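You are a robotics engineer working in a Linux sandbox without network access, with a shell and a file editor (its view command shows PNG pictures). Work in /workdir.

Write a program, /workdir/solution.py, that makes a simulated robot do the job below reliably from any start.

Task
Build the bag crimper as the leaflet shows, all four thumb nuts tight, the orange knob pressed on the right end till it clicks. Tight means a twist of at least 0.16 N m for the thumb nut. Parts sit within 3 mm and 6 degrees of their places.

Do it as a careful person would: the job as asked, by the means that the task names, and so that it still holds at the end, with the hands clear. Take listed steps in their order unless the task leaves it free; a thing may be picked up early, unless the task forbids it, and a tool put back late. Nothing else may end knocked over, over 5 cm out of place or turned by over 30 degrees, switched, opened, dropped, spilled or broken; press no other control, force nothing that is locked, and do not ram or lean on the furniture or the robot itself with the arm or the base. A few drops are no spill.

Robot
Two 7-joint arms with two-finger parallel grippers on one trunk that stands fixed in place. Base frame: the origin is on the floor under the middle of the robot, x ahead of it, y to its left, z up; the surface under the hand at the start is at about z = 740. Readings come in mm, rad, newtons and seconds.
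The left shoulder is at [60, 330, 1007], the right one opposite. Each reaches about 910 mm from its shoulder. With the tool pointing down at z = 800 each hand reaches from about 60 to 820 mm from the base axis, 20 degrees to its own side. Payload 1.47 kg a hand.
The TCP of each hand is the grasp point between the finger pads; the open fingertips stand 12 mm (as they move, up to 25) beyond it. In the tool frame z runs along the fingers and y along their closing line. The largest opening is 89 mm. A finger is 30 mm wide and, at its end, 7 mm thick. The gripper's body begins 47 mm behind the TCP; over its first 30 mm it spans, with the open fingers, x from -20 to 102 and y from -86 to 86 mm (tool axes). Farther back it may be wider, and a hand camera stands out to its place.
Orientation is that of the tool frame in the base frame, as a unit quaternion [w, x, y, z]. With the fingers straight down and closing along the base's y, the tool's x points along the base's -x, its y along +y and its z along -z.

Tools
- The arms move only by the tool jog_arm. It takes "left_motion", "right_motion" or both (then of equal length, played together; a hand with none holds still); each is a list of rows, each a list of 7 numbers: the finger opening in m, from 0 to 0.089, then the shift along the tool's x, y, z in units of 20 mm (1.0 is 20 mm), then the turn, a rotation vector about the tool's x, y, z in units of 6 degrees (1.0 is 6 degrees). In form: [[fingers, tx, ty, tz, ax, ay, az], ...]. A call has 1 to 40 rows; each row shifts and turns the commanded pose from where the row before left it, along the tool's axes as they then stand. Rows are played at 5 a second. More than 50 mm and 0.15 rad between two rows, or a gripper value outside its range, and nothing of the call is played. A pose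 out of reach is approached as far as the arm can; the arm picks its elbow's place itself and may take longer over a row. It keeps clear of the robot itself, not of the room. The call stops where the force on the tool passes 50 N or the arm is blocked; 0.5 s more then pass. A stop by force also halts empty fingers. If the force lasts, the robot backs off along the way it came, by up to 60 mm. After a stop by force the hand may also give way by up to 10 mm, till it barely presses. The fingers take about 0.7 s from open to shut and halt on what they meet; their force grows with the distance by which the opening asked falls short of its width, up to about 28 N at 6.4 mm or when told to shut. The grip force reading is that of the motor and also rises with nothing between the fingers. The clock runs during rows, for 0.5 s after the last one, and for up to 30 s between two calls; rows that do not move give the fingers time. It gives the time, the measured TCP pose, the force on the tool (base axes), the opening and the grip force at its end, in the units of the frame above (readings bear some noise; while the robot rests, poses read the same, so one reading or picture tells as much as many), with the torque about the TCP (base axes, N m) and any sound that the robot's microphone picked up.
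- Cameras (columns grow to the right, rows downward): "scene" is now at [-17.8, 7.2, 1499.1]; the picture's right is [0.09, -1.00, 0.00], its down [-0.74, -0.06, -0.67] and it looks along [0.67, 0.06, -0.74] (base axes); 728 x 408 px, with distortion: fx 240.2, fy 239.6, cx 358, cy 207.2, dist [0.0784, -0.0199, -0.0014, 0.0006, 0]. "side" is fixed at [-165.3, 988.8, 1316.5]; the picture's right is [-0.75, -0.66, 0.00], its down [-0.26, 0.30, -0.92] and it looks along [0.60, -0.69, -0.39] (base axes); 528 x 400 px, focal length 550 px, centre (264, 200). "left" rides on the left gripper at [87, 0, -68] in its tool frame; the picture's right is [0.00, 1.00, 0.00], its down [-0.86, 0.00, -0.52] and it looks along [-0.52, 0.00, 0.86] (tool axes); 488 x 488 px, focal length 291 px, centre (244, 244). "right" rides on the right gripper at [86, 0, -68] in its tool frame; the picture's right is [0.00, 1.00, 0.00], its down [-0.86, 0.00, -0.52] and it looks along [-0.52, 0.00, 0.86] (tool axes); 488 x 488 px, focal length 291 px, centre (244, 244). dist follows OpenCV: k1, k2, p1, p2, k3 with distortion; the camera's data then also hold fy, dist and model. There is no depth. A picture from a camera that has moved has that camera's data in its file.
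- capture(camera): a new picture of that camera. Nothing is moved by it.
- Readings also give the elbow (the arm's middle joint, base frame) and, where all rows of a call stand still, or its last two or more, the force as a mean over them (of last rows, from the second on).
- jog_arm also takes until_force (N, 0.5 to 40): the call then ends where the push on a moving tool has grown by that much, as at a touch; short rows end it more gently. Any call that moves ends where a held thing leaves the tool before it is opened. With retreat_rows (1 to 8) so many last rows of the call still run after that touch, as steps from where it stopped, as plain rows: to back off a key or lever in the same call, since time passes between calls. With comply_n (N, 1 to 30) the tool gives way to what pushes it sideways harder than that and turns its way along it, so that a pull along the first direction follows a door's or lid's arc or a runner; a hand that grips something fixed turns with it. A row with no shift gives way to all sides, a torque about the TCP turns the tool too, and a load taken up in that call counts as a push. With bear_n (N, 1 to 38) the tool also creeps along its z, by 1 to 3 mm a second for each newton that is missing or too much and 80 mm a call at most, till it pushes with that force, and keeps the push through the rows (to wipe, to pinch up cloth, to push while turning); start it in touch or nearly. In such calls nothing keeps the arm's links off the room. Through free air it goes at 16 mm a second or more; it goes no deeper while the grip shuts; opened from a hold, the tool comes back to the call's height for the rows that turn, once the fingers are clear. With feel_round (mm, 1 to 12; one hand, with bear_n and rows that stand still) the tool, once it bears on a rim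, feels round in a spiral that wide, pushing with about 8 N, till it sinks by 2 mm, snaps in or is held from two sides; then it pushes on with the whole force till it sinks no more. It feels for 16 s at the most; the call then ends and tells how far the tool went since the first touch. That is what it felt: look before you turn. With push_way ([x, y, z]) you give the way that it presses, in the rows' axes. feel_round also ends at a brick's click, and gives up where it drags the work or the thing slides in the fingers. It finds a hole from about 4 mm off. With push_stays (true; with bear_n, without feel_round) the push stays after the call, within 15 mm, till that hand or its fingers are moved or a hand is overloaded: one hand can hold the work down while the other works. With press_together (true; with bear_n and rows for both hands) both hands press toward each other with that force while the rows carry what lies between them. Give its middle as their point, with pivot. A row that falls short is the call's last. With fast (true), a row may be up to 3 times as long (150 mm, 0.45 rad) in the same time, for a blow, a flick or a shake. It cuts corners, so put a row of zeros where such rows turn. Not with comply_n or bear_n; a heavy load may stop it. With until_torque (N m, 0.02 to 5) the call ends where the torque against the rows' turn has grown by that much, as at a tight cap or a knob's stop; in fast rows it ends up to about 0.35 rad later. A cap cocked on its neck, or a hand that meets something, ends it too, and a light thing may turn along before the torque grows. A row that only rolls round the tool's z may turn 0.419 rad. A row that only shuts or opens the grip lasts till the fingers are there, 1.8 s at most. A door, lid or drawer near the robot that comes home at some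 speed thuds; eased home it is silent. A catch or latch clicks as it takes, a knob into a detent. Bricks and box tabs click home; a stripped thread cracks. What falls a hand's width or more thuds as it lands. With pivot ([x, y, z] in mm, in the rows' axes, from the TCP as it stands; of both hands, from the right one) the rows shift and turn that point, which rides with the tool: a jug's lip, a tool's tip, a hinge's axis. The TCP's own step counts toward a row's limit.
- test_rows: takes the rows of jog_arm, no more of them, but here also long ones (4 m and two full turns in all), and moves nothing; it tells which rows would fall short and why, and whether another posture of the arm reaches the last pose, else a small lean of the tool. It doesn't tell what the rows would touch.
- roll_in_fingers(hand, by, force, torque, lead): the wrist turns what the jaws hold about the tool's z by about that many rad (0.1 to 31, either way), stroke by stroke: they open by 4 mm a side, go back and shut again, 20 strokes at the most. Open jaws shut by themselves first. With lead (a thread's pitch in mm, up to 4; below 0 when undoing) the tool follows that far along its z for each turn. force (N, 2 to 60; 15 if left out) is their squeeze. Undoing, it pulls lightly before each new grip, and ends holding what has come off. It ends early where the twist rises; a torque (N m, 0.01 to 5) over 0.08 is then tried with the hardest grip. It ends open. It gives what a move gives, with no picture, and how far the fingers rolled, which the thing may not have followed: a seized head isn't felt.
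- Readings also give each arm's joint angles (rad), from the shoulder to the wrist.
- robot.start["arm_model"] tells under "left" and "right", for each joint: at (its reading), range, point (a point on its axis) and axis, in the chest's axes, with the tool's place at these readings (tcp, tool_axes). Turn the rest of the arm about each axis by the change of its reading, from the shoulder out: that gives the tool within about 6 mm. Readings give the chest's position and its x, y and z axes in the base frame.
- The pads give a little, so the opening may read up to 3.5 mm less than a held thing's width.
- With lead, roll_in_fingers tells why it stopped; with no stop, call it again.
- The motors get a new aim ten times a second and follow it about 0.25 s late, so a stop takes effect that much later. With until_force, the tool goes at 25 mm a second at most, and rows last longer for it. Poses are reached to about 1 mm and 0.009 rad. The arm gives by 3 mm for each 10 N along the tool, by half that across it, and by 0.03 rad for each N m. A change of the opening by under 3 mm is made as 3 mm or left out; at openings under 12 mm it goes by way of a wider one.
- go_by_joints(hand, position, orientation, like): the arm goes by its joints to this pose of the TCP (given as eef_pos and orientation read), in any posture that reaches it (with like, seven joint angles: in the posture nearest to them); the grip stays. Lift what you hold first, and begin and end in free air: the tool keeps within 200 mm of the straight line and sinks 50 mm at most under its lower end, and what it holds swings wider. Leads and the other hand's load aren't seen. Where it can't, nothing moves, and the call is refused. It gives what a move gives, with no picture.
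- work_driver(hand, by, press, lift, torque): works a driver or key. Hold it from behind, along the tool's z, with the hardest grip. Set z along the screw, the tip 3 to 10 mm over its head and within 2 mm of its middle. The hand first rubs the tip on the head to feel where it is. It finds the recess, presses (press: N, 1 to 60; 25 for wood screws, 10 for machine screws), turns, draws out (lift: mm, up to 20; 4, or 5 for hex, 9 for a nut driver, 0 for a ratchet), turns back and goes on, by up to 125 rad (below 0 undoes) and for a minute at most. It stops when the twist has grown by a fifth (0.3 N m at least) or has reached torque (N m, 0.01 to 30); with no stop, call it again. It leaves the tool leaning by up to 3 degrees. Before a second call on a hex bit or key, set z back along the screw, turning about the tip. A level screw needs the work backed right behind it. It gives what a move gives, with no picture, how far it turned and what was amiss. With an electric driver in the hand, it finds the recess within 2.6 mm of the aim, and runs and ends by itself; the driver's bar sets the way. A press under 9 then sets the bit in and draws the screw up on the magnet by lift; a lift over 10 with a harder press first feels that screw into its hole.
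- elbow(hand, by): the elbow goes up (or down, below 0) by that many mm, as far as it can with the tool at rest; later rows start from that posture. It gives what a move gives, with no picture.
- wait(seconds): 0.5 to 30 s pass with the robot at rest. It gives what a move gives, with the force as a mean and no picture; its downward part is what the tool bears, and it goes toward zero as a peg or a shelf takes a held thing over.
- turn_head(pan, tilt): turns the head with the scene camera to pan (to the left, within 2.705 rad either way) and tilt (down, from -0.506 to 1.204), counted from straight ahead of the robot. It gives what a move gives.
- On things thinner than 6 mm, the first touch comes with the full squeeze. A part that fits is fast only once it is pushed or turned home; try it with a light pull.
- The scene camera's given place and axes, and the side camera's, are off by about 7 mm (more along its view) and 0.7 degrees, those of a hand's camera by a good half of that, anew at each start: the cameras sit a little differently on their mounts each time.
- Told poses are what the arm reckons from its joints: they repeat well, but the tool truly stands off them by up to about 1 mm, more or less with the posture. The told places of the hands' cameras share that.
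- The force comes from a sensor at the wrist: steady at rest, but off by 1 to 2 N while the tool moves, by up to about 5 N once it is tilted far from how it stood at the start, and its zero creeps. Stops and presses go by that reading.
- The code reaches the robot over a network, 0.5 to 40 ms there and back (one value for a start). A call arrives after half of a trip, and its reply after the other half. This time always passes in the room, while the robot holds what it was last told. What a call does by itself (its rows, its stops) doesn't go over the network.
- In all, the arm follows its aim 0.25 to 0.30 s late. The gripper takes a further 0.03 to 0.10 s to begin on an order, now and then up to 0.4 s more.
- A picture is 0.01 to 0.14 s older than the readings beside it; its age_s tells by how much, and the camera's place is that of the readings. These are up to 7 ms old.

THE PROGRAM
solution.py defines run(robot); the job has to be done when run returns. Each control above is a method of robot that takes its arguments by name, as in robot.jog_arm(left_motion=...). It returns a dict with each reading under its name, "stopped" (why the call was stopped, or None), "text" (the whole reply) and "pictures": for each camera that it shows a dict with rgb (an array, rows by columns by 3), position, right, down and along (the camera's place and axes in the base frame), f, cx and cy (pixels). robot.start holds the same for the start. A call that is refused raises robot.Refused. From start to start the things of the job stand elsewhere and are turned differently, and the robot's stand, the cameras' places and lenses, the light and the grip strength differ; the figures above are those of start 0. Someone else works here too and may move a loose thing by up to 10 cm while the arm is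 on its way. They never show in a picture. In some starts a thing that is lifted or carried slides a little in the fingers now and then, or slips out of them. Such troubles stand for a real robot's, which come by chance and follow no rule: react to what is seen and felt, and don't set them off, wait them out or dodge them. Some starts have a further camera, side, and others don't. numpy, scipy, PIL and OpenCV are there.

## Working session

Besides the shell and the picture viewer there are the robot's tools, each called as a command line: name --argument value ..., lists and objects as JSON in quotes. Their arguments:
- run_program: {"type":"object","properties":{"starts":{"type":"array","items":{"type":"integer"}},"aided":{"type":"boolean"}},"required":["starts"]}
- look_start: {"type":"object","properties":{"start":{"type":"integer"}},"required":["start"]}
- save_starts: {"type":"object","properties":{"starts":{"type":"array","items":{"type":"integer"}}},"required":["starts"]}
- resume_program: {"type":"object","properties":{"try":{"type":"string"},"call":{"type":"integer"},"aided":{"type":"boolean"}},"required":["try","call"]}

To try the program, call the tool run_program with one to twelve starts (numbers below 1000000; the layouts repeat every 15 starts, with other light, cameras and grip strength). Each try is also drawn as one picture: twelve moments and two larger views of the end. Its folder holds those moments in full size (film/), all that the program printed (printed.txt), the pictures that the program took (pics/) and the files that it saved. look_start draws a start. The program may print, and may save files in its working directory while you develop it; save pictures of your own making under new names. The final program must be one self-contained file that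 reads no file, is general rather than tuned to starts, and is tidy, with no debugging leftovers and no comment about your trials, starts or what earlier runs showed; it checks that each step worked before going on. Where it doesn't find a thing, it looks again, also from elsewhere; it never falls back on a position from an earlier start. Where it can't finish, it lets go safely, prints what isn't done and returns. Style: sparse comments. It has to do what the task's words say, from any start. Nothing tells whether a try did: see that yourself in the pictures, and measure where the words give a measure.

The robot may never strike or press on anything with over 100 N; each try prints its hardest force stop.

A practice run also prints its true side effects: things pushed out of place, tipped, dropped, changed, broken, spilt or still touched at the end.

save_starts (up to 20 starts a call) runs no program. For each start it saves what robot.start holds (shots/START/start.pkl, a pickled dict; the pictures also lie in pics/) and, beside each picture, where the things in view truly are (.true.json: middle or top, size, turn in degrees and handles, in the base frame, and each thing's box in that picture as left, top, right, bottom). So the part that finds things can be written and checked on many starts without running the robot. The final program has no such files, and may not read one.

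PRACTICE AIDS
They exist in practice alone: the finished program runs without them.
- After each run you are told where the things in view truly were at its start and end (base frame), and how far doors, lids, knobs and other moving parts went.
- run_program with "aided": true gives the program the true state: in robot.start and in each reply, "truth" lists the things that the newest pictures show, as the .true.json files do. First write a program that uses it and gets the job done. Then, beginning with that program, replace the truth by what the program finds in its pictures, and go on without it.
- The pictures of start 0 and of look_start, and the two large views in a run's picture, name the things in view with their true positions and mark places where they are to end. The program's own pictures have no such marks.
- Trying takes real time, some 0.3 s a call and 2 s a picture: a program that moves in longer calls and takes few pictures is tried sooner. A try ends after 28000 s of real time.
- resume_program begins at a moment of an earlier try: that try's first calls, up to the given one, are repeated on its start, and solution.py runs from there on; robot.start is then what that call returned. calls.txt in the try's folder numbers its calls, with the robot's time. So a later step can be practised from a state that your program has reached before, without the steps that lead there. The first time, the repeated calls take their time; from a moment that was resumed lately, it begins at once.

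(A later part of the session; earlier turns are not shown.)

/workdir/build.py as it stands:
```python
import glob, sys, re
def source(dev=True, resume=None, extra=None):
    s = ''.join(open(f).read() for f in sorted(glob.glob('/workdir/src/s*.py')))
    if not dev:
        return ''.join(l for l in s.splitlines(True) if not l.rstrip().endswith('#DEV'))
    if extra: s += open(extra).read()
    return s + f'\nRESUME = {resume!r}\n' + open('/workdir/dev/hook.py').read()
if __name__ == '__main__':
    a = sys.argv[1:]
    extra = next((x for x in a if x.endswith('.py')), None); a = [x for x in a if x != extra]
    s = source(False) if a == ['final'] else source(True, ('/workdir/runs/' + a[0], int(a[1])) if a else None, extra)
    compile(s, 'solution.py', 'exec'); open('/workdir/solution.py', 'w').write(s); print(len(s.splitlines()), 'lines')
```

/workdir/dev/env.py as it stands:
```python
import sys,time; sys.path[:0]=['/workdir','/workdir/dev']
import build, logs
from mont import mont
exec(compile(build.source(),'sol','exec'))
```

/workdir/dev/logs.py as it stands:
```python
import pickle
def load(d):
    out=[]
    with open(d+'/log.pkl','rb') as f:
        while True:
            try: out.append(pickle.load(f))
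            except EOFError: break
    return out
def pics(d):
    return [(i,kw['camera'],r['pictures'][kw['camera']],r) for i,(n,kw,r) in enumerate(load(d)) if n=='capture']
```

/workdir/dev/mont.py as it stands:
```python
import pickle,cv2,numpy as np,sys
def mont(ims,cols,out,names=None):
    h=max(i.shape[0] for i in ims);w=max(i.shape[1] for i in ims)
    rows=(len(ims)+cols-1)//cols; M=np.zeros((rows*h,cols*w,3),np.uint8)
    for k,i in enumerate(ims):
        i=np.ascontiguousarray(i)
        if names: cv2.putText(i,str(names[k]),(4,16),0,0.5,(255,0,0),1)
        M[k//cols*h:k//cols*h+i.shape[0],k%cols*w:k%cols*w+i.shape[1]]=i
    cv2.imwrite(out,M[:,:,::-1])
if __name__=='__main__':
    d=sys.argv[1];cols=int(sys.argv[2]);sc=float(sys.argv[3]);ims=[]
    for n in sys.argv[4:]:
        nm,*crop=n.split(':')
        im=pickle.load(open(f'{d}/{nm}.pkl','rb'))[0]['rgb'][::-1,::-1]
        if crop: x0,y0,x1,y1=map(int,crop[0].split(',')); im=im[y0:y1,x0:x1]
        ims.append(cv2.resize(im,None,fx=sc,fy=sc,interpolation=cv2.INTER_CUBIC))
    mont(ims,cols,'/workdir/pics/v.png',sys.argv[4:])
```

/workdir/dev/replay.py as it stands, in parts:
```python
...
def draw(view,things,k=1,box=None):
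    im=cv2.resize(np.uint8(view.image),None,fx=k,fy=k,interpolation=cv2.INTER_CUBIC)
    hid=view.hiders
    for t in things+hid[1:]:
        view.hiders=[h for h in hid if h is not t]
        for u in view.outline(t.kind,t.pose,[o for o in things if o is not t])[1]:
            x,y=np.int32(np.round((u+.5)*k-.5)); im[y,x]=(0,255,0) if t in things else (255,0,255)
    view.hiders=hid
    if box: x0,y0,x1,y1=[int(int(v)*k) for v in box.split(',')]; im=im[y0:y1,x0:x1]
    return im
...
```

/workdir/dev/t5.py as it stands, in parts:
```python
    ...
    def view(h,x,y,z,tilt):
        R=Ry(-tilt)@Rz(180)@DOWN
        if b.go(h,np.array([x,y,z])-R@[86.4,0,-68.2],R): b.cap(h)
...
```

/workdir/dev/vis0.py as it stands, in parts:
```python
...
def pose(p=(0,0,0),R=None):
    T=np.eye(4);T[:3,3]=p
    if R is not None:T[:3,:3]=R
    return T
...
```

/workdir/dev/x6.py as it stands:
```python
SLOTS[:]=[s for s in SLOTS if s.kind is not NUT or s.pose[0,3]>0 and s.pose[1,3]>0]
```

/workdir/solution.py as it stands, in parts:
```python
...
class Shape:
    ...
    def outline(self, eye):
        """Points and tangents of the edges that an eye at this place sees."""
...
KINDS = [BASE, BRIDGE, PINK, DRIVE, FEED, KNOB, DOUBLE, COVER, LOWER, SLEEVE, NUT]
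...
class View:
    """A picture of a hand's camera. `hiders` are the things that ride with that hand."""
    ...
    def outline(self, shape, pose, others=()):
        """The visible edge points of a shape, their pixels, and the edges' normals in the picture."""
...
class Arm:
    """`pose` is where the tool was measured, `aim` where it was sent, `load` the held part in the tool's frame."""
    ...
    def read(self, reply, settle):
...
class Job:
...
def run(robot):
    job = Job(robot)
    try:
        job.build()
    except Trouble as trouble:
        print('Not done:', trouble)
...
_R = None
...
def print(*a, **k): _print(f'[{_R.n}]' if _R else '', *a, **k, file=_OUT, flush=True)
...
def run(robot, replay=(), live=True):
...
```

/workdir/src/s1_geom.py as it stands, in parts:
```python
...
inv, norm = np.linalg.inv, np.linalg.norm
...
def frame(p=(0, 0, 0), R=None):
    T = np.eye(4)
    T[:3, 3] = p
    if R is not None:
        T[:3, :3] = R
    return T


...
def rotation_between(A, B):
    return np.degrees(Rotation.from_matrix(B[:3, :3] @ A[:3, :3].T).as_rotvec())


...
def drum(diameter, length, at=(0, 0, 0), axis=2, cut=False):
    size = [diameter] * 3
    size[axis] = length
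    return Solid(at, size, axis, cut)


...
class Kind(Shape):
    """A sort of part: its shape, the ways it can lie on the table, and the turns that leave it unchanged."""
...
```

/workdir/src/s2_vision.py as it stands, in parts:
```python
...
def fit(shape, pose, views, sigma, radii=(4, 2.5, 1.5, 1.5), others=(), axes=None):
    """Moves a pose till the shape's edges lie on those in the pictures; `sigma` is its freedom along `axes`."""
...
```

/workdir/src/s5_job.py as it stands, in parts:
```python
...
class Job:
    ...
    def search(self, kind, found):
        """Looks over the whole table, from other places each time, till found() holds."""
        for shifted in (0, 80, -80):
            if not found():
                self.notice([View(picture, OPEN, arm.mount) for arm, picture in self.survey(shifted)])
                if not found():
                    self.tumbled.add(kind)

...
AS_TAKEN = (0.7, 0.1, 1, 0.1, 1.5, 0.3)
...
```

run_program --starts '[0,3,13,5,1,2]' --aided true

```text
start 0: the program ran to its end; ended at 862 s after 520 calls; force stops 0; side effects: none; picture: runs/012_start0/film.png
truly, at the start (base frame, mm): crimper base middle [685.0, -80.0, 810.0], turned -98.0 degrees; feed block middle [549.0, -2.0, 762.0], turned -98.0 degrees; lower bearing middle [470.0, 409.0, 755.0], turned -165.0 degrees; lower bearing middle [857.0, 167.0, 755.0], turned 85.0 degrees; double bearing middle [735.0, 111.0, 755.0], turned 21.0 degrees; double bearing middle [556.0, 231.0, 755.0], turned -116.0 degrees; bearing cover middle [546.0, 424.0, 749.0], turned 37.0 degrees; bearing cover middle [652.0, 408.0, 749.0], turned 2.0 degrees; long axle roller middle [686.0, -281.0, 764.0], turned -89.0 degrees; pink roller middle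 [699.0, -343.0, 764.0], turned -89.0 degrees; spring sleeve middle [490.0, 306.0, 750.0], turned 78.0 degrees; spring sleeve middle [647.0, 97.0, 750.0], turned 158.0 degrees; spring sleeve middle [680.0, 147.0, 750.0], turned -114.0 degrees; spring sleeve middle [505.0, 107.0, 750.0], turned -149.0 degrees; crimper bridge middle [857.0, -489.0, 747.0], turned -13.0 degrees; thumb nut middle [630.0, 191.0, 748.0], turned -11.0 degrees
truly, at the end (base frame, mm): crimper base middle [504.0, -40.0, 810.0], turned -96.0 degrees; feed block middle [341.0, 159.0, 762.0], turned 135.0 degrees; lower bearing middle [534.0, 43.0, 773.0], turned -96.0 degrees; lower bearing middle [517.0, -127.0, 773.0], turned 84.0 degrees; double bearing middle [517.0, -126.0, 803.0], turned 84.0 degrees; double bearing middle [534.0, 43.0, 803.0], turned -96.0 degrees; bearing cover middle [535.0, 43.0, 827.0], turned 84.0 degrees; bearing cover middle [517.0, -126.0, 827.0], turned -96.0 degrees; long axle roller middle [525.0, -52.0, 787.0], turned -6.0 degrees; pink roller middle [526.0, -41.0, 817.0], turned -6.0 degrees; spring sleeve middle [490.0, 306.0, 750.0], turned 78.0 degrees; spring sleeve middle [647.0, 97.0, 750.0], turned 158.0 degrees; spring sleeve middle [680.0, 147.0, 750.0], turned -114.0 degrees; spring sleeve middle [505.0, 107.0, 750.0], turned -149.0 degrees; crimper bridge middle [857.0, -489.0, 747.0], turned -13.0 degrees; thumb nut middle [630.0, 191.0, 748.0], turned -11.0 degrees
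[517] the feed block could not be picked up
[520] Not done: the feed block at 0, -22 is not in place
[520] END sim 862.2 real 1317 cpu 65

start 3: the program ran to its end; ended at 959 s after 560 calls; force stops 0; side effects: none; picture: runs/012_start3/film.png
truly, at the start (base frame, mm): crimper base middle [663.0, -195.0, 810.0], turned -100.0 degrees; feed block middle [400.0, -324.0, 762.0], turned -19.0 degrees; lower bearing middle [741.0, -11.0, 755.0], turned 156.0 degrees; lower bearing middle [415.0, 79.0, 755.0], turned -113.0 degrees; double bearing middle [563.0, 346.0, 755.0], turned 99.0 degrees; double bearing middle [670.0, 292.0, 755.0], turned -157.0 degrees; bearing cover middle [362.0, 209.0, 749.0], turned -86.0 degrees; bearing cover middle [776.0, 197.0, 749.0], turned 171.0 degrees; long axle roller middle [615.0, -360.0, 764.0], turned -90.0 degrees; pink roller middle [627.0, -422.0, 764.0], turned -90.0 degrees; spring sleeve middle [539.0, 187.0, 750.0], turned -168.0 degrees; spring sleeve middle [422.0, 17.0, 750.0], turned -95.0 degrees; spring sleeve middle [736.0, 93.0, 750.0], turned -104.0 degrees; spring sleeve middle [384.0, 171.0, 750.0], turned 174.0 degrees; crimper bridge middle [731.0, -567.0, 747.0], turned -101.0 degrees; thumb nut middle [634.0, 124.0, 748.0], turned -63.0 degrees
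truly, at the end (base frame, mm): crimper base middle [525.0, -7.0, 810.0], turned -94.0 degrees; feed block middle [460.0, -239.0, 762.0], turned 0.0 degrees; lower bearing middle [541.0, -94.0, 773.0], turned 86.0 degrees; lower bearing middle [554.0, 76.0, 773.0], turned -94.0 degrees; double bearing middle [554.0, 76.0, 803.0], turned 86.0 degrees; double bearing middle [541.0, -94.0, 803.0], turned -94.0 degrees; bearing cover middle [554.0, 76.0, 827.0], turned -94.0 degrees; bearing cover middle [541.0, -94.0, 839.0], turned -94.0 degrees; long axle roller middle [546.0, -23.0, 787.0], turned -4.0 degrees; pink roller middle [547.0, -11.0, 817.0], turned -4.0 degrees; spring sleeve middle [539.0, 187.0, 750.0], turned -168.0 degrees; spring sleeve middle [422.0, 17.0, 750.0], turned -95.0 degrees; spring sleeve middle [736.0, 93.0, 750.0], turned -104.0 degrees; spring sleeve middle [384.0, 171.0, 750.0], turned 174.0 degrees; crimper bridge middle [731.0, -567.0, 747.0], turned -101.0 degrees; thumb nut middle [634.0, 124.0, 748.0], turned -63.0 degrees
[557] the feed block could not be picked up
[560] Not done: the feed block at 0, -22 is not in place
[560] END sim 958.6 real 1517 cpu 65

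start 13: the program ran to its end; ended at 828 s after 491 calls; force stops 0; side effects: none; picture: runs/012_start13/film.png
truly, at the start (base frame, mm): crimper base middle [652.0, -134.0, 810.0], turned -97.0 degrees; feed block middle [454.0, -46.0, 762.0], turned 163.0 degrees; lower bearing middle [380.0, 274.0, 755.0], turned 2.0 degrees; lower bearing middle [392.0, 74.0, 755.0], turned -13.0 degrees; double bearing middle [562.0, 76.0, 755.0], turned -149.0 degrees; double bearing middle [664.0, 128.0, 755.0], turned 1.0 degrees; bearing cover middle [836.0, 199.0, 749.0], turned 94.0 degrees; bearing cover middle [478.0, 145.0, 749.0], turned -51.0 degrees; long axle roller middle [640.0, -308.0, 764.0], turned -98.0 degrees; pink roller middle [643.0, -371.0, 764.0], turned -98.0 degrees; spring sleeve middle [630.0, 15.0, 750.0], turned -66.0 degrees; spring sleeve middle [543.0, 197.0, 750.0], turned 105.0 degrees; spring sleeve middle [741.0, 121.0, 750.0], turned -51.0 degrees; spring sleeve middle [628.0, 373.0, 750.0], turned -47.0 degrees; crimper bridge middle [718.0, -569.0, 747.0], turned -103.0 degrees; thumb nut middle [588.0, 219.0, 748.0], turned 23.0 degrees
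truly, at the end (base frame, mm): crimper base middle [431.0, -100.0, 810.0], turned -111.0 degrees; feed block middle [441.0, 158.0, 762.0], turned 135.0 degrees; lower bearing middle [483.0, -29.0, 773.0], turned 69.0 degrees; lower bearing middle [422.0, -188.0, 773.0], turned 69.0 degrees; double bearing middle [483.0, -29.0, 803.0], turned -111.0 degrees; double bearing middle [422.0, -188.0, 803.0], turned 69.0 degrees; bearing cover middle [422.0, -188.0, 827.0], turned 69.0 degrees; bearing cover middle [483.0, -28.0, 827.0], turned -111.0 degrees; long axle roller middle [448.0, -120.0, 787.0], turned -21.0 degrees; pink roller middle [452.0, -109.0, 817.0], turned -21.0 degrees; spring sleeve middle [630.0, 15.0, 750.0], turned -66.0 degrees; spring sleeve middle [543.0, 197.0, 750.0], turned 105.0 degrees; spring sleeve middle [741.0, 121.0, 750.0], turned -51.0 degrees; spring sleeve middle [628.0, 373.0, 750.0], turned -47.0 degrees; crimper bridge middle [718.0, -569.0, 747.0], turned -103.0 degrees; thumb nut middle [588.0, 219.0, 748.0], turned 23.0 degrees
[488] the feed block could not be picked up
[491] Not done: the feed block at 0, -22 is not in place
[491] END sim 827.5 real 1259 cpu 62

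start 5: the program ran to its end; ended at 900 s after 529 calls; force stops 0; side effects: none; picture: runs/012_start5/film.png
truly, at the start (base frame, mm): crimper base middle [689.0, -55.0, 810.0], turned -92.0 degrees; feed block middle [545.0, -44.0, 762.0], turned 71.0 degrees; lower bearing middle [682.0, 179.0, 755.0], turned -159.0 degrees; lower bearing middle [580.0, 138.0, 755.0], turned 102.0 degrees; double bearing middle [431.0, -70.0, 755.0], turned -80.0 degrees; double bearing middle [789.0, 491.0, 755.0], turned -76.0 degrees; bearing cover middle [563.0, 258.0, 749.0], turned -171.0 degrees; bearing cover middle [719.0, 423.0, 749.0], turned 179.0 degrees; long axle roller middle [670.0, -230.0, 764.0], turned -88.0 degrees; pink roller middle [684.0, -292.0, 764.0], turned -88.0 degrees; spring sleeve middle [366.0, 400.0, 750.0], turned 79.0 degrees; spring sleeve middle [747.0, 227.0, 750.0], turned -38.0 degrees; spring sleeve middle [599.0, 498.0, 750.0], turned 50.0 degrees; spring sleeve middle [644.0, 251.0, 750.0], turned 41.0 degrees; crimper bridge middle [903.0, -373.0, 747.0], turned 19.0 degrees; thumb nut middle [711.0, 330.0, 748.0], turned 55.0 degrees
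truly, at the end (base frame, mm): crimper base middle [504.0, -34.0, 810.0], turned -107.0 degrees; feed block middle [319.0, 60.0, 762.0], turned 45.0 degrees; lower bearing middle [500.0, -121.0, 773.0], turned -107.0 degrees; lower bearing middle [549.0, 42.0, 773.0], turned 74.0 degrees; double bearing middle [500.0, -122.0, 803.0], turned -107.0 degrees; double bearing middle [549.0, 42.0, 803.0], turned -106.0 degrees; bearing cover middle [549.0, 42.0, 827.0], turned -107.0 degrees; bearing cover middle [500.0, -122.0, 827.0], turned 73.0 degrees; long axle roller middle [529.0, -27.0, 787.0], turned 164.0 degrees; pink roller middle [524.0, -42.0, 817.0], turned -17.0 degrees; spring sleeve middle [366.0, 400.0, 750.0], turned 79.0 degrees; spring sleeve middle [747.0, 227.0, 750.0], turned -38.0 degrees; spring sleeve middle [599.0, 498.0, 750.0], turned 50.0 degrees; spring sleeve middle [644.0, 251.0, 750.0], turned 41.0 degrees; crimper bridge middle [903.0, -373.0, 747.0], turned 19.0 degrees; thumb nut middle [711.0, 330.0, 748.0], turned 55.0 degrees
[526] the feed block could not be picked up
[529] Not done: the feed block at 0, -22 is not in place
[529] END sim 900.0 real 1455 cpu 65

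start 1: the program ran to its end; ended at 292 s after 321 calls; force stops 0; side effects: none; picture: runs/012_start1/film.png
truly, at the start (base frame, mm): crimper base middle [680.0, -117.0, 810.0], turned -78.0 degrees; feed block middle [509.0, -83.0, 762.0], turned -83.0 degrees; lower bearing middle [404.0, -94.0, 755.0], turned -134.0 degrees; lower bearing middle [883.0, 234.0, 755.0], turned 3.0 degrees; double bearing middle [694.0, 139.0, 755.0], turned -41.0 degrees; double bearing middle [559.0, 112.0, 755.0], turned 10.0 degrees; bearing cover middle [497.0, 356.0, 749.0], turned -81.0 degrees; bearing cover middle [331.0, 138.0, 749.0], turned 62.0 degrees; long axle roller middle [596.0, -307.0, 764.0], turned -89.0 degrees; pink roller middle [609.0, -369.0, 764.0], turned -89.0 degrees; spring sleeve middle [432.0, -3.0, 750.0], turned 127.0 degrees; spring sleeve middle [560.0, 222.0, 750.0], turned -140.0 degrees; spring sleeve middle [476.0, 218.0, 750.0], turned -17.0 degrees; spring sleeve middle [565.0, 350.0, 750.0], turned -98.0 degrees; crimper bridge middle [611.0, -553.0, 747.0], turned 2.0 degrees; thumb nut middle [616.0, 185.0, 748.0], turned -54.0 degrees
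truly, at the end (base frame, mm): crimper base middle [680.0, -117.0, 810.0], turned -78.0 degrees; feed block middle [380.0, -299.0, 762.0], turned -180.0 degrees; lower bearing middle [404.0, -94.0, 755.0], turned -134.0 degrees; lower bearing middle [883.0, 234.0, 755.0], turned 3.0 degrees; double bearing middle [694.0, 139.0, 755.0], turned -41.0 degrees; double bearing middle [361.0, 40.0, 755.0], turned 45.0 degrees; bearing cover middle [497.0, 356.0, 749.0], turned -81.0 degrees; bearing cover middle [331.0, 138.0, 749.0], turned 62.0 degrees; long axle roller middle [596.0, -307.0, 764.0], turned -89.0 degrees; pink roller middle [609.0, -369.0, 764.0], turned -89.0 degrees; spring sleeve middle [432.0, -3.0, 750.0], turned 127.0 degrees; spring sleeve middle [560.0, 222.0, 750.0], turned -140.0 degrees; spring sleeve middle [476.0, 218.0, 750.0], turned -17.0 degrees; spring sleeve middle [565.0, 350.0, 750.0], turned -98.0 degrees; crimper bridge middle [611.0, -553.0, 747.0], turned 2.0 degrees; thumb nut middle [616.0, 185.0, 748.0], turned -54.0 degrees
[318] the base could not be brought within reach
[321] Not done: the lower bearing at -85, 22 is not in place
[321] END sim 291.6 real 523 cpu 76

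start 2: the program ran to its end; ended at 884 s after 445 calls; force stops 0; side effects: none; picture: runs/012_start2/film.png
truly, at the start (base frame, mm): crimper base middle [735.0, -137.0, 810.0], turned -86.0 degrees; feed block middle [543.0, -217.0, 762.0], turned 166.0 degrees; lower bearing middle [420.0, -93.0, 755.0], turned 126.0 degrees; lower bearing middle [428.0, 180.0, 755.0], turned 67.0 degrees; double bearing middle [592.0, -4.0, 755.0], turned 68.0 degrees; double bearing middle [377.0, 35.0, 755.0], turned -68.0 degrees; bearing cover middle [684.0, 115.0, 749.0], turned -123.0 degrees; bearing cover middle [590.0, 311.0, 749.0], turned -56.0 degrees; long axle roller middle [696.0, -303.0, 764.0], turned -79.0 degrees; pink roller middle [719.0, -362.0, 764.0], turned -79.0 degrees; spring sleeve middle [798.0, 56.0, 750.0], turned 113.0 degrees; spring sleeve middle [526.0, -64.0, 750.0], turned -69.0 degrees; spring sleeve middle [691.0, 36.0, 750.0], turned -33.0 degrees; spring sleeve middle [721.0, 300.0, 750.0], turned 16.0 degrees; crimper bridge middle [665.0, -566.0, 747.0], turned 55.0 degrees; thumb nut middle [588.0, 149.0, 748.0], turned -121.0 degrees
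truly, at the end (base frame, mm): crimper base middle [528.0, 6.0, 810.0], turned -86.0 degrees; feed block middle [483.0, -238.0, 762.0], turned 174.0 degrees; lower bearing middle [556.0, -78.0, 773.0], turned 94.0 degrees; lower bearing middle [545.0, 92.0, 773.0], turned 93.0 degrees; double bearing middle [545.0, 92.0, 803.0], turned 93.0 degrees; double bearing middle [556.0, -78.0, 813.0], turned -86.0 degrees; bearing cover middle [545.0, 92.0, 827.0], turned -86.0 degrees; bearing cover middle [556.0, -78.0, 837.0], turned -86.0 degrees; long axle roller middle [545.0, -4.0, 791.0], turned 1.0 degrees; pink roller middle [551.0, 6.0, 823.0], turned 3.0 degrees; spring sleeve middle [798.0, 56.0, 750.0], turned 113.0 degrees; spring sleeve middle [513.0, -138.0, 750.0], turned -69.0 degrees; spring sleeve middle [603.0, 199.0, 750.0], turned -33.0 degrees; spring sleeve middle [721.0, 300.0, 750.0], turned 16.0 degrees; crimper bridge middle [665.0, -566.0, 747.0], turned 55.0 degrees; thumb nut middle [661.0, 180.0, 748.0], turned -121.0 degrees
[442] the feed block could not be picked up
[445] Not done: the feed block at 0, -22 is not in place
[445] END sim 884.4 real 1754 cpu 87
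```

```bash
cd /workdir && ls runs/012_start0 && grep -v "found\|maybe\|base fit\|  stop \|mount" runs/012_start3/dev.txt | cut -c1-135 | sed -n 1,95p
```

```text
calls.txt
dev.txt
film
film.png
log.pkl
pics
printed.txt
solution.py
[22] leaflet 261 320 [ 860. -220.  865.] [ 0.86 -0.04 -0.5 ] [-184. -181.  210.  214.] 234.1087507414971
[22] SLOT lower bearing at -85, 22
[22]  pulls [[-85.0, -6.0], [85.0, -6.0]] [[-101.0, 97.0], [-97.0, 87.0]] end [543.58  -8.52  -1.78] ['lower bearing', 'thumb nut'] 2
[25]  take left thumb nut [558. 103. 750.] slant 0 open 51.0 load [ 0.   0.  17.3]
[30]    load 0.88 0.88 change [0.3 0.  1. ] [-0.   0.5  0. ] open 28.0
[30]  set down thumb nut [580. 160. 750.] slant 1
[35]  pulls [[-85.0, -6.0], [85.0, -6.0]] [[-101.0, 97.0], [-97.0, 87.0]] end [543.58  -8.52  -1.78] ['lower bearing'] 1
[38]  take right lower bearing [740. -11. 755.] slant 15 open 42.0 load [ 8.4 -0.  22.4]
[43]    load 0.88 0.88 change [ 0.4  0.  -0.6] [0.  0.7 0. ] open 18.1
[43]  set down lower bearing [ 480. -260.  755.] slant 14
[48]  pulls [[-85.0, -6.0], [85.0, -6.0]] [[-101.0, 97.0], [-97.0, 87.0]] end [543.58  -8.52  -1.78] [] 0
[54]    pulled right 0 [ 6.4 -7.2 -0.4] [-0.04  0.    0.04] 8.0 [-6.5  8.1  0.8]
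[58]    base [ 605. -103.  740.] -77 expected 601 -95 -75
[58]  pulls [[85.0, -6.0], [85.0, -6.0]] [[-106.0, 88.0], [0.0, 0.0]] end [543.98 -17.79  -1.88] [] 0
[64]    pulled right 0 [-0.6 -9.1 -0.5] [-0.09  0.08 -0.01] 8.0 [-0.8  6.6  1.5]
[68]    base [549. -27. 740.] -110 expected 544 -18 -108
[68]  pulls [[-85.0, -6.0], [-85.0, 50.0]] [[-50.0, 24.0], [0.0, 0.0]] end [520.89  -6.8   -1.66] ['lower bearing'] 1
[71]  take left lower bearing [415.  80. 755.] slant 0 open 42.0 load [ 0.  0. 20.]
[76]    load 0.74 0.74 change [-0.6  0.   1.6] [-0.  -0.5  0.1] open 18.1
[76]  set down lower bearing [380.  80. 755.] slant 0
[81]  pulls [[-85.0, -6.0], [-85.0, 50.0]] [[-50.0, 24.0], [0.0, 0.0]] end [520.89  -6.8   -1.66] [] 0
[87]    pulled left 0 [ 4.  -1.6 -0.1] [-0.04 -0.11  0.04] 8.0 [-2.2 -0.3  0.7]
[91]    base [526.  -7. 739.] -94 expected 521 -7 -95
[93]  take left lower bearing [381.  80. 755.] slant 0 open 42.0 load [-0.  0. 20.]
[99]    load 0.93 0.93 change [-0.8  0.   1.5] [ 0.  -0.5 -0. ] open 18.1
[101]    load 0.88 0.88 change [-0.3  0.   0.5] [ 0.   0.2 -0.1] open 18.1
[101]    off [0.3 0.6 0.2] [-0.   0.1  0.1] drop 42
[102]    caught at 104.9 of 122.0
[103]    felt [-1.3 -0.2] 38.2 [-0.1  0.3 -0.3] t: 188.1 | the left tool went since the first touch: [-1.3, -0.2, -66.9] | stopped in r
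[103]    down [-0.1  0.3 -0.3] 38.2
[106]    seated 0.79 [ 0.5 -0.3 -0.5]
[106] SLOT lower bearing at 85, 22
[109]  take right lower bearing [ 480. -260.  755.] slant 0 open 42.0 load [ 0.  0. 20.]
[115]    load 0.93 0.93 change [-0.3  0.1  0.4] [ 0.  -0.   0.1] open 18.1
[117]    load 0.96 0.96 change [-0.   0.   0.1] [0.  0.1 0. ] open 18.1
[117]    off [-0.3  0.4  0.1] [0.1 0.1 0.2] drop 42
[120]    down [-0.1  0.  -1.2] 42.0
[123]    seated 0.96 [-0.9 -0.1 -0.3]
[123] SLOT long axle roller at 0, 22
[125]  take right long axle roller [ 628. -361.  764.] slant 0 open 53.0 load [ 0.   0.  14.7]
[131]    load 0.68 0.68 change [-0.1 -0.  -1.1] [0.  0.5 0.2] open 28.8
[133]    load 0.61 0.74 change [ 3.2  0.  -1. ] [-0.  -0.2 -0. ] open 28.8
[133]    off [ 0.5 -2.9 -1. ] [ 0.2  0.1 -0.2] drop 0
[134]    caught at 13.3 of 15
[135]    felt [-2.1  3.9] 4.4 [ 0.9  0.5 -4.1] t: 241.6 | the right tool went since the first touch: [-2.8, 3.7, -6.4] | stopped in row
[135]    caught at 4.4 of 15
[136]    felt [0.5 1.2] 0.6 [5.  9.4 0.4] t: 258.8 | the right tool went since the first touch: [1.6, -4.2, -3.3]
[136]    down [5.  9.4 0.4] 0.6
[139]    seated 0.85 [ 2.   0.5 -0.3]
[139] SLOT double bearing at -85, 22
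[142]  take left double bearing [562. 346. 755.] slant 0 open 42.0 load [ 0.  0. 20.]
[148]    load 0.79 0.79 change [0.5 0.  1.8] [ 0.  -0.3 -0. ] open 18.1
[150]    load 0.84 0.84 change [-0.1  0.   0.3] [ 0.   0.2 -0. ] open 18.1
[150]    off [-0.3 -0.8 -0.5] [ 0.1 -0.1  0.1] drop 12
[151]    caught at 75.0 of 92.0
[152]    felt [-0.7  0.2] 7.8 [ 0.4 -0.5 -2.5] t: 293.8 | the left tool went since the first touch: [-1.2, 0.7, -0.2] | stopped in row 
[152]    down [ 0.4 -0.5 -2.5] 7.8
[155]    seated 1.0 [-0.3 -0.1 -0.3]
[155] SLOT double bearing at 85, 22
[157]  take left double bearing [670. 292. 755.] slant 0 open 42.0 load [ 0.  0. 20.]
[160] the double bearing is not between the pads
[164]    lost double bearing [670. 292. 755.] [0]
[164] SLOT double bearing at 85, 22
[166]  take left double bearing [738. 328. 755.] slant 0 open 42.0 load [ 0.  0. 20.]
[172]    load 0.77 0.77 change [-0.3  0.   1.8] [-0.  -0.2  0. ] open 18.1
[174]    load 0.82 0.82 change [-0.3  0.   0.4] [-0.  0. -0.] open 18.1
[174]    off [ 0.  -0.1 -0.1] [-0.1  0.1 -0.1] drop 12
[177]    down [-0.4  0.1 -2.5] 12.0
[180]    seated 0.66 [ 0.1  0.5 -0.3]
[180] SLOT pink roller at 0, 22
[183]  take right pink roller [ 628. -422.  764.] slant 0 open 53.0 load [ 0.   0.  14.7]
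[189]    load 0.68 0.68 change [-0.2 -0.  -1.5] [0.  0.4 0.2] open 28.8
[191]    load 0.58 0.58 change [-0.1  0.  -0.4] [0.  0.4 0.1] open 28.8
[191]    off [ 0.7 -0.  -0.3] [-0.6  0.2 -0. ] drop 0
[192]    caught at 9.9 of 15
[193]    felt [ 1.  -2.1] 0.2 [ 0.1  0.7 -1.8] t: 368.0 | the right tool went since the first touch: [0.2, -1.8, -8.3] | stopped in row
[193]    down [ 0.1  0.7 -1.8] 0.2
[196]    seated 0.7 [0.9 0.3 1. ]
[196] SLOT bearing cover at -85, 22
[199]  take left bearing cover [362. 209. 749.] slant 0 open 27.0 load [ 0.  0. 19.]
[205]    load 0.73 0.88 change [-1.5 -0.   2.8] [ 0.  -0.5 -0.2] open 18.1
[207]    load 0.88 0.88 change [ 0.1 -0.  -0.1] [ 0.   0.  -0.1] open 18.1
[207]    off [-0.3  0.2 -0.2] [ 0.4 -0.2  0.1] drop 14
[208]    caught at 44.7 of 62.0
[209]    felt [-1.2 -0. ] 8.6 [-0.4  0.2  0.9] t: 399.1 | the left tool went since the first touch: [-1.2, -0.3, -35.9] | stopped in ro
[209]    down [-0.4  0.2  0.9] 8.6
[212]    seated 0.96 [-0.1  0.5  0.2]
[212] SLOT bearing cover at 85, 22
[214]    lost bearing cover [774. 196. 749.] [0.61]
[236]  take left bearing cover [776. 198. 749.] slant 15 open 89 load [-8.7 -0.  12.3]
[241]    load 0.64 0.82 change [-2.3  0.   2.4] [ 0.  -1.7 -0.2] open 76.0
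[241]  set down bearing cover [700. 240. 749.] slant 17
[248]  take left bearing cover [701. 240. 749.] slant 0 open 42.0 load [ 0.  0. 19.]
[254]    load 0.8 0.8 change [-0.1 -0.   1.7] [-0.   0.5 -0.1] open 18.1
[256]    load 0.9 0.9 change [-0.3 -0.   0.4] [-0.  -0.3 -0.1] open 18.1
```

```bash
cd /workdir && grep -v "found\|maybe\|mount" runs/012_start1/dev.txt | cut -c1-150 | sed -n 1,32p; grep -h "SLIP" runs/012*/dev.txt; grep -c caught runs/012*/dev.txt
```

```text
[22] leaflet 263 307 [ 864. -143.  866.] [ 0.86 -0.01 -0.5 ] [-184. -182.  207.  207.] 238.18341760058377
[22] SLOT lower bearing at -85, 22
[22]  pulls [[85.0, 50.0], [85.0, 50.0]] [[-114.0, 119.0], [-46.0, -2.0]] end [539.02  12.26  -1.61] ['feed block', 'double bearing'] 2
[25]  take left double bearing [559. 111. 755.] slant 0 open 42.0 load [ 0. -0. 20.]
[30]    load 0.94 0.94 change [-0.9 -0.   1.3] [-0. -0.  0.] open 18.0
[30]  set down double bearing [360.  40. 755.] slant 0
[33]    stop stopped in row 8 (left hand): the force on the tool changed by as much [-0.2  0.  -2.7] [-0.3  0.2 -2.3]
[35]  pulls [[85.0, 50.0], [85.0, 50.0]] [[-114.0, 119.0], [-46.0, -2.0]] end [539.02  12.26  -1.61] ['feed block'] 1
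[38]  take right feed block [510. -84. 762.] slant 0 open 64.0 load [ 0.   0.  25.9]
[43]    load 0.77 0.77 change [ 0.2 -0.  -0.1] [-0.  -0.  -0.2] open 39.6
[43]  set down feed block [ 380. -300.  762.] slant 0
[46]    stop stopped in row 8 (right hand): the force on the tool changed by as muc [-0.2  0.2 -1.7] [ 0.3 -0.  -3.4]
[48]  pulls [[85.0, 50.0], [85.0, 50.0]] [[-114.0, 119.0], [-46.0, -2.0]] end [539.02  12.26  -1.61] [] 0
[48] a pose is out of reach
[51]  pulls [[85.0, 50.0], [85.0, 50.0]] [[-114.0, 119.0], [-46.0, -2.0]] end [539.02  12.26  -1.61] [] 0
[51] a pose is out of reach
[54]  pulls [[85.0, 50.0], [85.0, 50.0]] [[-114.0, 119.0], [-46.0, -2.0]] end [539.02  12.26  -1.61] [] 0
[54] a pose is out of reach
[57]  pulls [[85.0, 50.0], [85.0, 50.0]] [[-114.0, 119.0], [-46.0, -2.0]] end [539.02  12.26  -1.61] [] 0
[57] a pose is out of reach
[60]  pulls [[85.0, 50.0], [85.0, 50.0]] [[-114.0, 119.0], [-46.0, -2.0]] end [539.02  12.26  -1.61] [] 0
[60] a pose is out of reach
[63]  pulls [[85.0, 50.0], [85.0, 50.0]] [[-114.0, 119.0], [-46.0, -2.0]] end [539.02  12.26  -1.61] [] 0
[63] a pose is out of reach
[66]  pulls [[85.0, 50.0], [85.0, 50.0]] [[-114.0, 119.0], [-46.0, -2.0]] end [539.02  12.26  -1.61] [] 0
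[66] a pose is out of reach
[69]  pulls [[85.0, 50.0], [85.0, 50.0]] [[-114.0, 119.0], [-46.0, -2.0]] end [539.02  12.26  -1.61] [] 0
[69] a pose is out of reach
[72]  pulls [[85.0, 50.0], [85.0, 50.0]] [[-114.0, 119.0], [-46.0, -2.0]] end [539.02  12.26  -1.61] [] 0
[72] a pose is out of reach
[75]  pulls [[85.0, 50.0], [85.0, 50.0]] [[-114.0, 119.0], [-46.0, -2.0]] end [539.02  12.26  -1.61] [] 0
[75] a pose is out of reach
[324]    SLIP jog_arm [ 480. -241.  974.] 0.0 stopped in row 11 (right hand): the held thing left the tool; the commanded pose is now the measured one
[386]    SLIP jog_arm [ 479. -240.  933.] 0.0 stopped in row 10 (right hand): the held thing left the tool; the commanded pose is now the measured one
runs/012_start0/dev.txt:4
runs/012_start1/dev.txt:0
runs/012_start13/dev.txt:5
runs/012_start2/dev.txt:14
runs/012_start3/dev.txt:6
runs/012_start5/dev.txt:10
```

```bash
cd /workdir && sed -i 's/(0,255,0) if t in things else (255,0,255)/(0,255,0) if t in things else (255,255,0)/; s/im\[y,x\]=/im[y:y+2,x:x+2]=/' dev/replay.py && python dev/replay.py 012_start3 dev/x6.py 125:140,0,350,330:2.5 133:140,0,350,440:2.5 191:140,0,350,440:2.5 | tail -1
```

```text
[192] END sim 353.2 real 26 cpu 26
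```

View /workdir/pics/v.png

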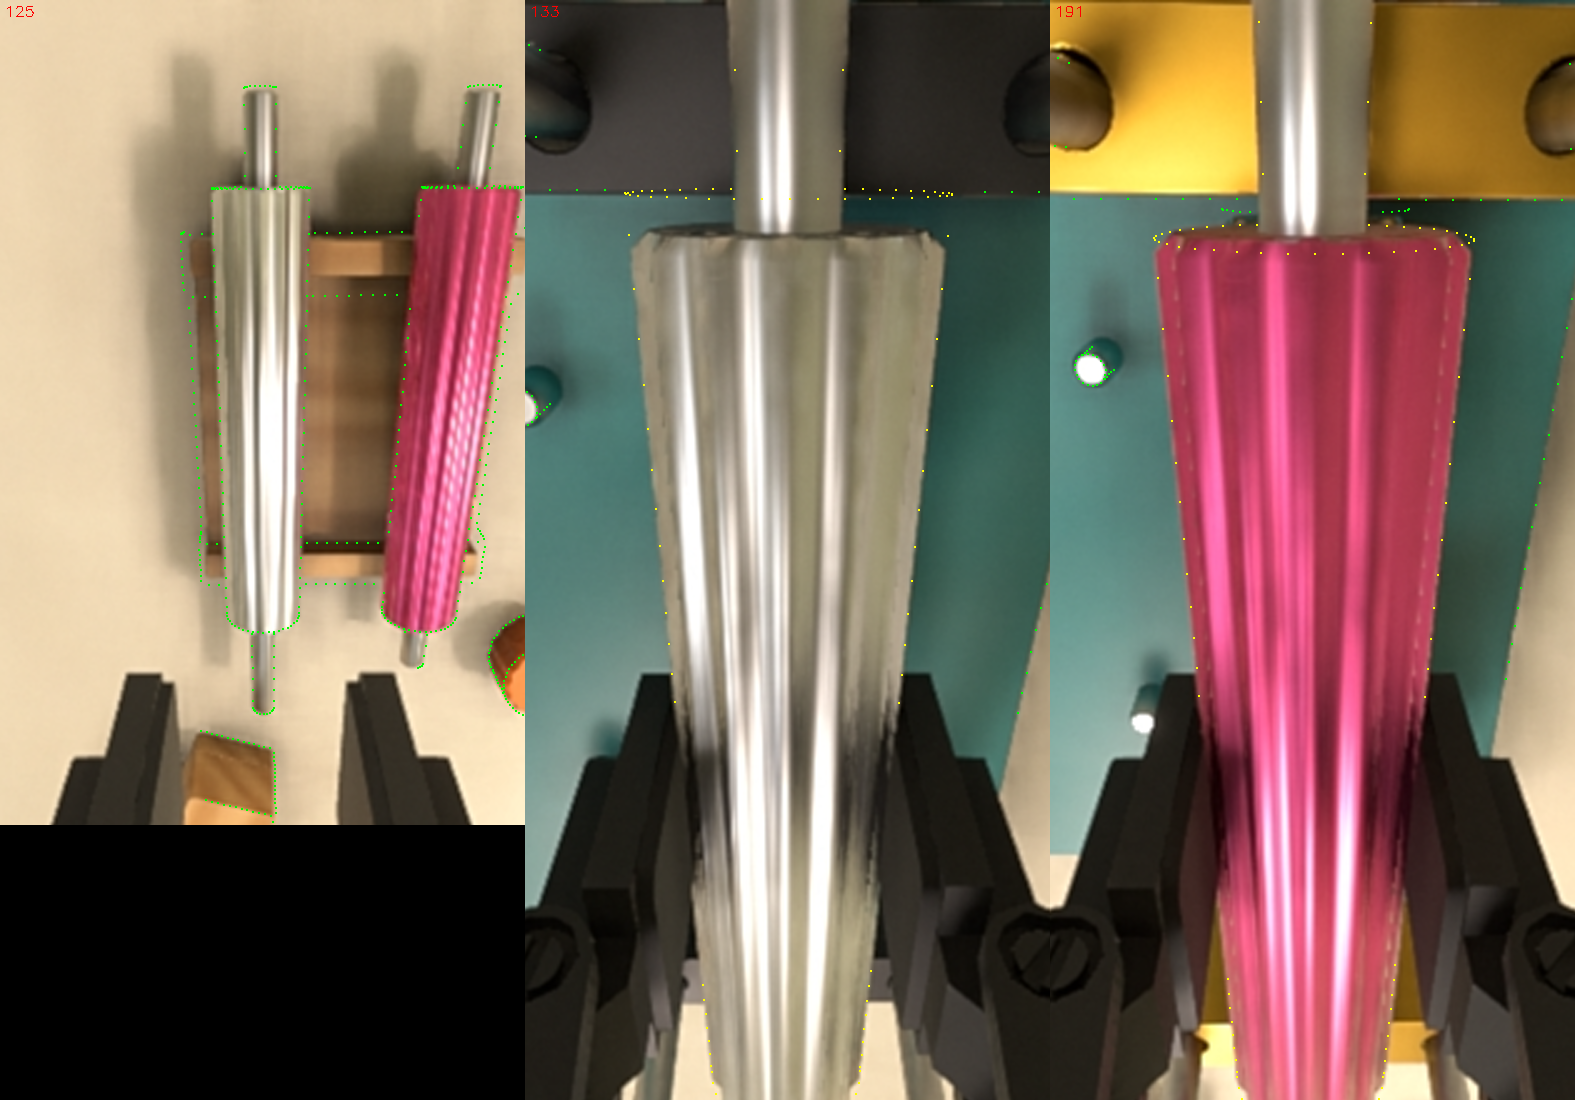

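```bash
cd /workdir && cat > dev/mkdata.py <<'E'
"""python dev/mkdata.py RUN: replays with the run's own solution.py, saves the state at each look"""
import sys,pickle,io,contextlib; sys.path[:0]=['/workdir','/workdir/dev']
import logs
name=sys.argv[1]
exec(compile(open(f'/workdir/runs/{name}/solution.py').read(),'sol','exec'))
D=[]; _J=[]
_i=Job.__init__
def _init(s,r): _J.append(s); _i(s,r)
Job.__init__=_init
_l=Arm.look
def _look(arm):
    job=_J[0]; v=_l(arm)
    D.append(dict(n=_R.n,arm=arm.name,opening=arm.opening,mount=arm.mount,load=arm.load and (arm.load.kind.name,arm.load.pose.copy()),
      base=job.base.pose.copy(),placed=[str(s) for s in job.placed],loose=[(t.kind.name,t.pose.copy()) for t in job.loose]))
    return v
Arm.look=_look
class _Robot:
    class Refused(Exception): pass
L=logs.load('/workdir/runs/'+name)
with contextlib.redirect_stdout(io.StringIO()): run(_Robot,L,False)
for d in D: d['pic']=L[d['n']][2]['pictures'][d['arm']]; d['truth']=L[d['n']][2].get('truth'); d['run']=name
pickle.dump(D,open(f'/workdir/data/{name}.pkl','wb')); print(name,len(D))
E
cat >> dev/env.py <<'E'
import pickle,glob
def data(pat):
    return [d for f in sorted(glob.glob(f'/workdir/data/{pat}.pkl')) for d in pickle.load(open(f,'rb'))]
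def view_of(d): return View(d['pic'],max(d['opening'],10),d['mount'])
KIND={k.name:k for k in KINDS}
def draw(view,things,k=1,box=None,gamma=1,others=()):
    im=cv2.resize(np.uint8(255*(view.image/255)**gamma),None,fx=k,fy=k,interpolation=cv2.INTER_CUBIC)
    for t in things:
        for u in view.outline(t.kind,t.pose,[o for o in [*things,*others] if o is not t])[1]:
            x,y=np.int32(np.round((u+.5)*k-.5)); im[y:y+2,x:x+2]=(0,255,0)
    if box: x0,y0,x1,y1=[int(v*k) for v in box]; im=im[y0:y1,x0:x1]
    return im
E
mkdir -p data; ls runs | grep 012 | grep -v start1$ | xargs -P2 -n1 python dev/mkdata.py; grep -h "roller" runs/012_start5/dev.txt | cut -c1-140; grep -A14 "SLOT long" runs/012_start2/dev.txt | cut -c1-150
```

```text
[491] 012_start13 93
[520] 012_start0 97
[560] 012_start3 102
[445] 012_start2 80
[529] 012_start5 99
[22]    found pink roller [ 686. -291.  764.] 1 [0. 0. 1.] 0.88
[22]    maybe long axle roller [ 684. -229.  764.] 2 [0. 0. 1.] 0.78
[98] SLOT long axle roller at 0, 22
[107]  take right long axle roller [ 684. -229.  764.] slant 0 open 53.0 load [-0.   0.  14.7]
[182] SLOT pink roller at 0, 22
[184]  take right pink roller [ 687. -291.  764.] slant 0 open 53.0 load [ 0.   0.  14.7]
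[158] SLOT long axle roller at 0, 22
[160]  take right long axle roller [ 708. -301.  764.] slant 0 open 53.0 load [ 0.   0.  14.7]
[166]    load 0.66 0.66 change [ 0.4 -0.  -1.3] [-0.   0.6 -0.2] open 28.7
[166]    base fit 0.9 224 [529.3   5.4 740.2] [ 0.12 -0.11] -84.97
[168]    load 0.56 0.66 change [3.8 0.  5.2] [-0.  -5.4  0.1] open 28.7
[168]    base fit 0.88 146 [529.4   5.2 739.7] [ 0.12 -0.09] -84.9
[168]    off [ 1.  -5.7  4.1] [5.2 0.8 0. ] drop 0
[170]    load 0.63 0.63 change [ 1.6  0.  -0.4] [-0.  -0.2  0.1] open 28.7
[170]    base fit 0.95 174 [529.3   5.4 739.9] [ 0.09 -0.03] -84.95
[170]    off [ 0.3 -2.5 -0.5] [ 0.3 -0.  -0.2] drop 0
[171]    stop stopped in row 12 (right hand): the force on the tool changed by as mu [ 0.6  0.  -3.1] [  0.3   0.9 -12.2]
[171]    caught at 9.1 of 15
[172]    felt [-5.9  7.2] 0.5 [ 1.8 -0.9 -0.2] t: 310.1 | the right tool went since the first touch: [-6.2, 8.0, -5.7]
[172]    down [ 1.8 -0.9 -0.2] 0.5
[175]    base fit 0.89 348 [529.4   5.6 740.2] [ 0.15 -0.11] -84.94
```

```bash
cd /workdir && cat > dev/t8.py <<'E'
exec(open('/workdir/dev/env.py').read())
D=[d for d in data('012*') if d['load'] and 'roller' in d['load'][0]]
print([(d['run'][9:],d['n']) for d in D])
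def rol(end,D1,L1,D2,L2): return Kind('r','steel',1,[drum(D1,L1,axis=0),drum(D2,L2,axis=0),drum(9,end+98,((end-98)/2,0,0),axis=0)])
first={}
for d in D: first.setdefault((d['run'],d['load'][0]),d['load'][1])
for dims in ((29,147.5,20,140),(29,145,25,148),(29.4,145,26,147.6),(29.4,145.6,20,140),(29.4,146.6,20,140),(29.8,145.4,26,148)):
    R=[]
    for d in D:
        K=rol(122 if 'long' in d['load'][0] else 98,*dims)
        v=view_of(d); v.finger_margin=0.4; p0=first[d['run'],d['load'][0]]
        ax=v.tool@frame(p0[:3,3])
        m=fit(K,v.tool@p0,[v],AS_TAKEN,(5,3,2,1.5,1.5),axes=ax)
        c=inv(ax)@m.pose@inv(p0)@frame(p0[:3,3])
        R.append([m.share,c[0,3],c[2,3],rotation_between(np.eye(4),c)[1]])
    R=np.array(R); print(dims,R.mean(0).round(2),R.std(0).round(2),R[:,0].min().round(2))
E
python dev/t8.py
```

```text
 [('0', 120), ('0', 122), ('0', 181), ('0', 183), ('13', 97), ('13', 99), ('13', 144), ('13', 146), ('2', 166), ('2', 168), ('2', 170), ('2', 215), ('2', 217), ('2', 227), ('2', 240), ('2', 242), ('3', 131), ('3', 133), ('3', 189), ('3', 191), ('5', 113), ('5', 115), ('5', 190), ('5', 192)]
 (29, 147.5, 20, 140) [ 0.61  0.18 -0.75  0.79] [0.13 0.38 1.08 0.82] 0.21
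 (29, 145, 25, 148) [ 0.61  0.08 -1.02  0.78] [0.13 0.52 1.17 0.56] 0.21
 (29.4, 145, 26, 147.6) [ 0.65  0.01 -0.39  0.44] [0.13 0.53 1.   0.63] 0.21
 (29.4, 145.6, 20, 140) [ 0.65  0.16 -0.45  0.5 ] [0.12 0.45 0.93 0.66] 0.24
 (29.4, 146.6, 20, 140) [ 0.64  0.17 -0.41  0.6 ] [0.13 0.41 1.03 0.75] 0.19
 (29.8, 145.4, 26, 148) [ 0.64 -0.27  0.09  0.25] [0.14 0.56 0.79 0.6 ] 0.21
```

```bash
cd /workdir && cat >> dev/env.py <<'E'
def drawfit(view,kind,pose,k=3,box=None,gamma=1,others=()):
    im=draw(view,[],k,None,gamma)
    _,px,nm=view.outline(kind,pose,others); off,con=view.search(px,nm,1.5)
    for u,o,c in zip(px,off,con):
        x,y=np.int32(np.round((u+.5)*k-.5)); im[y:y+2,x:x+2]=(0,255,0) if abs(o)<.9 and c>4 else (255,0,0) if c>4 else (0,80,255)
    if box: x0,y0,x1,y1=[int(v*k) for v in box]; im=im[y0:y1,x0:x1]
    return im
E
cat > dev/t8.py <<'E'
exec(open('/workdir/dev/env.py').read())
D=[d for d in data('012*') if d['load'] and 'roller' in d['load'][0]]
def rol(end,D1,L1,D2,L2): return Kind('r','steel',1,[drum(D1,L1,axis=0),drum(D2,L2,axis=0),drum(9,end+98,((end-98)/2,0,0),axis=0)])
first={};ims=[];names=[]
for d in D: first.setdefault((d['run'],d['load'][0]),d['load'][1])
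for d in [D[i] for i in (0,1,3,5,9,12,17,23)]:
        K=rol(122 if 'long' in d['load'][0] else 98,29.4,145,26,147.6)
        v=view_of(d); v.finger_margin=0.4; p0=first[d['run'],d['load'][0]]
        ax=v.tool@frame(p0[:3,3])
        m=fit(K,v.tool@p0,[v],AS_TAKEN,(5,3,2,1.5,1.5),axes=ax)
        ims.append(drawfit(v,K,m.pose,2.5,(165,40,325,200))); names.append(f"{d['run'][9:]} {d['n']} {m.share:.2f} {m.count}")
mont(ims,4,'/workdir/pics/v.png',names)
E
python dev/t8.py
```

```text
(no output)
```

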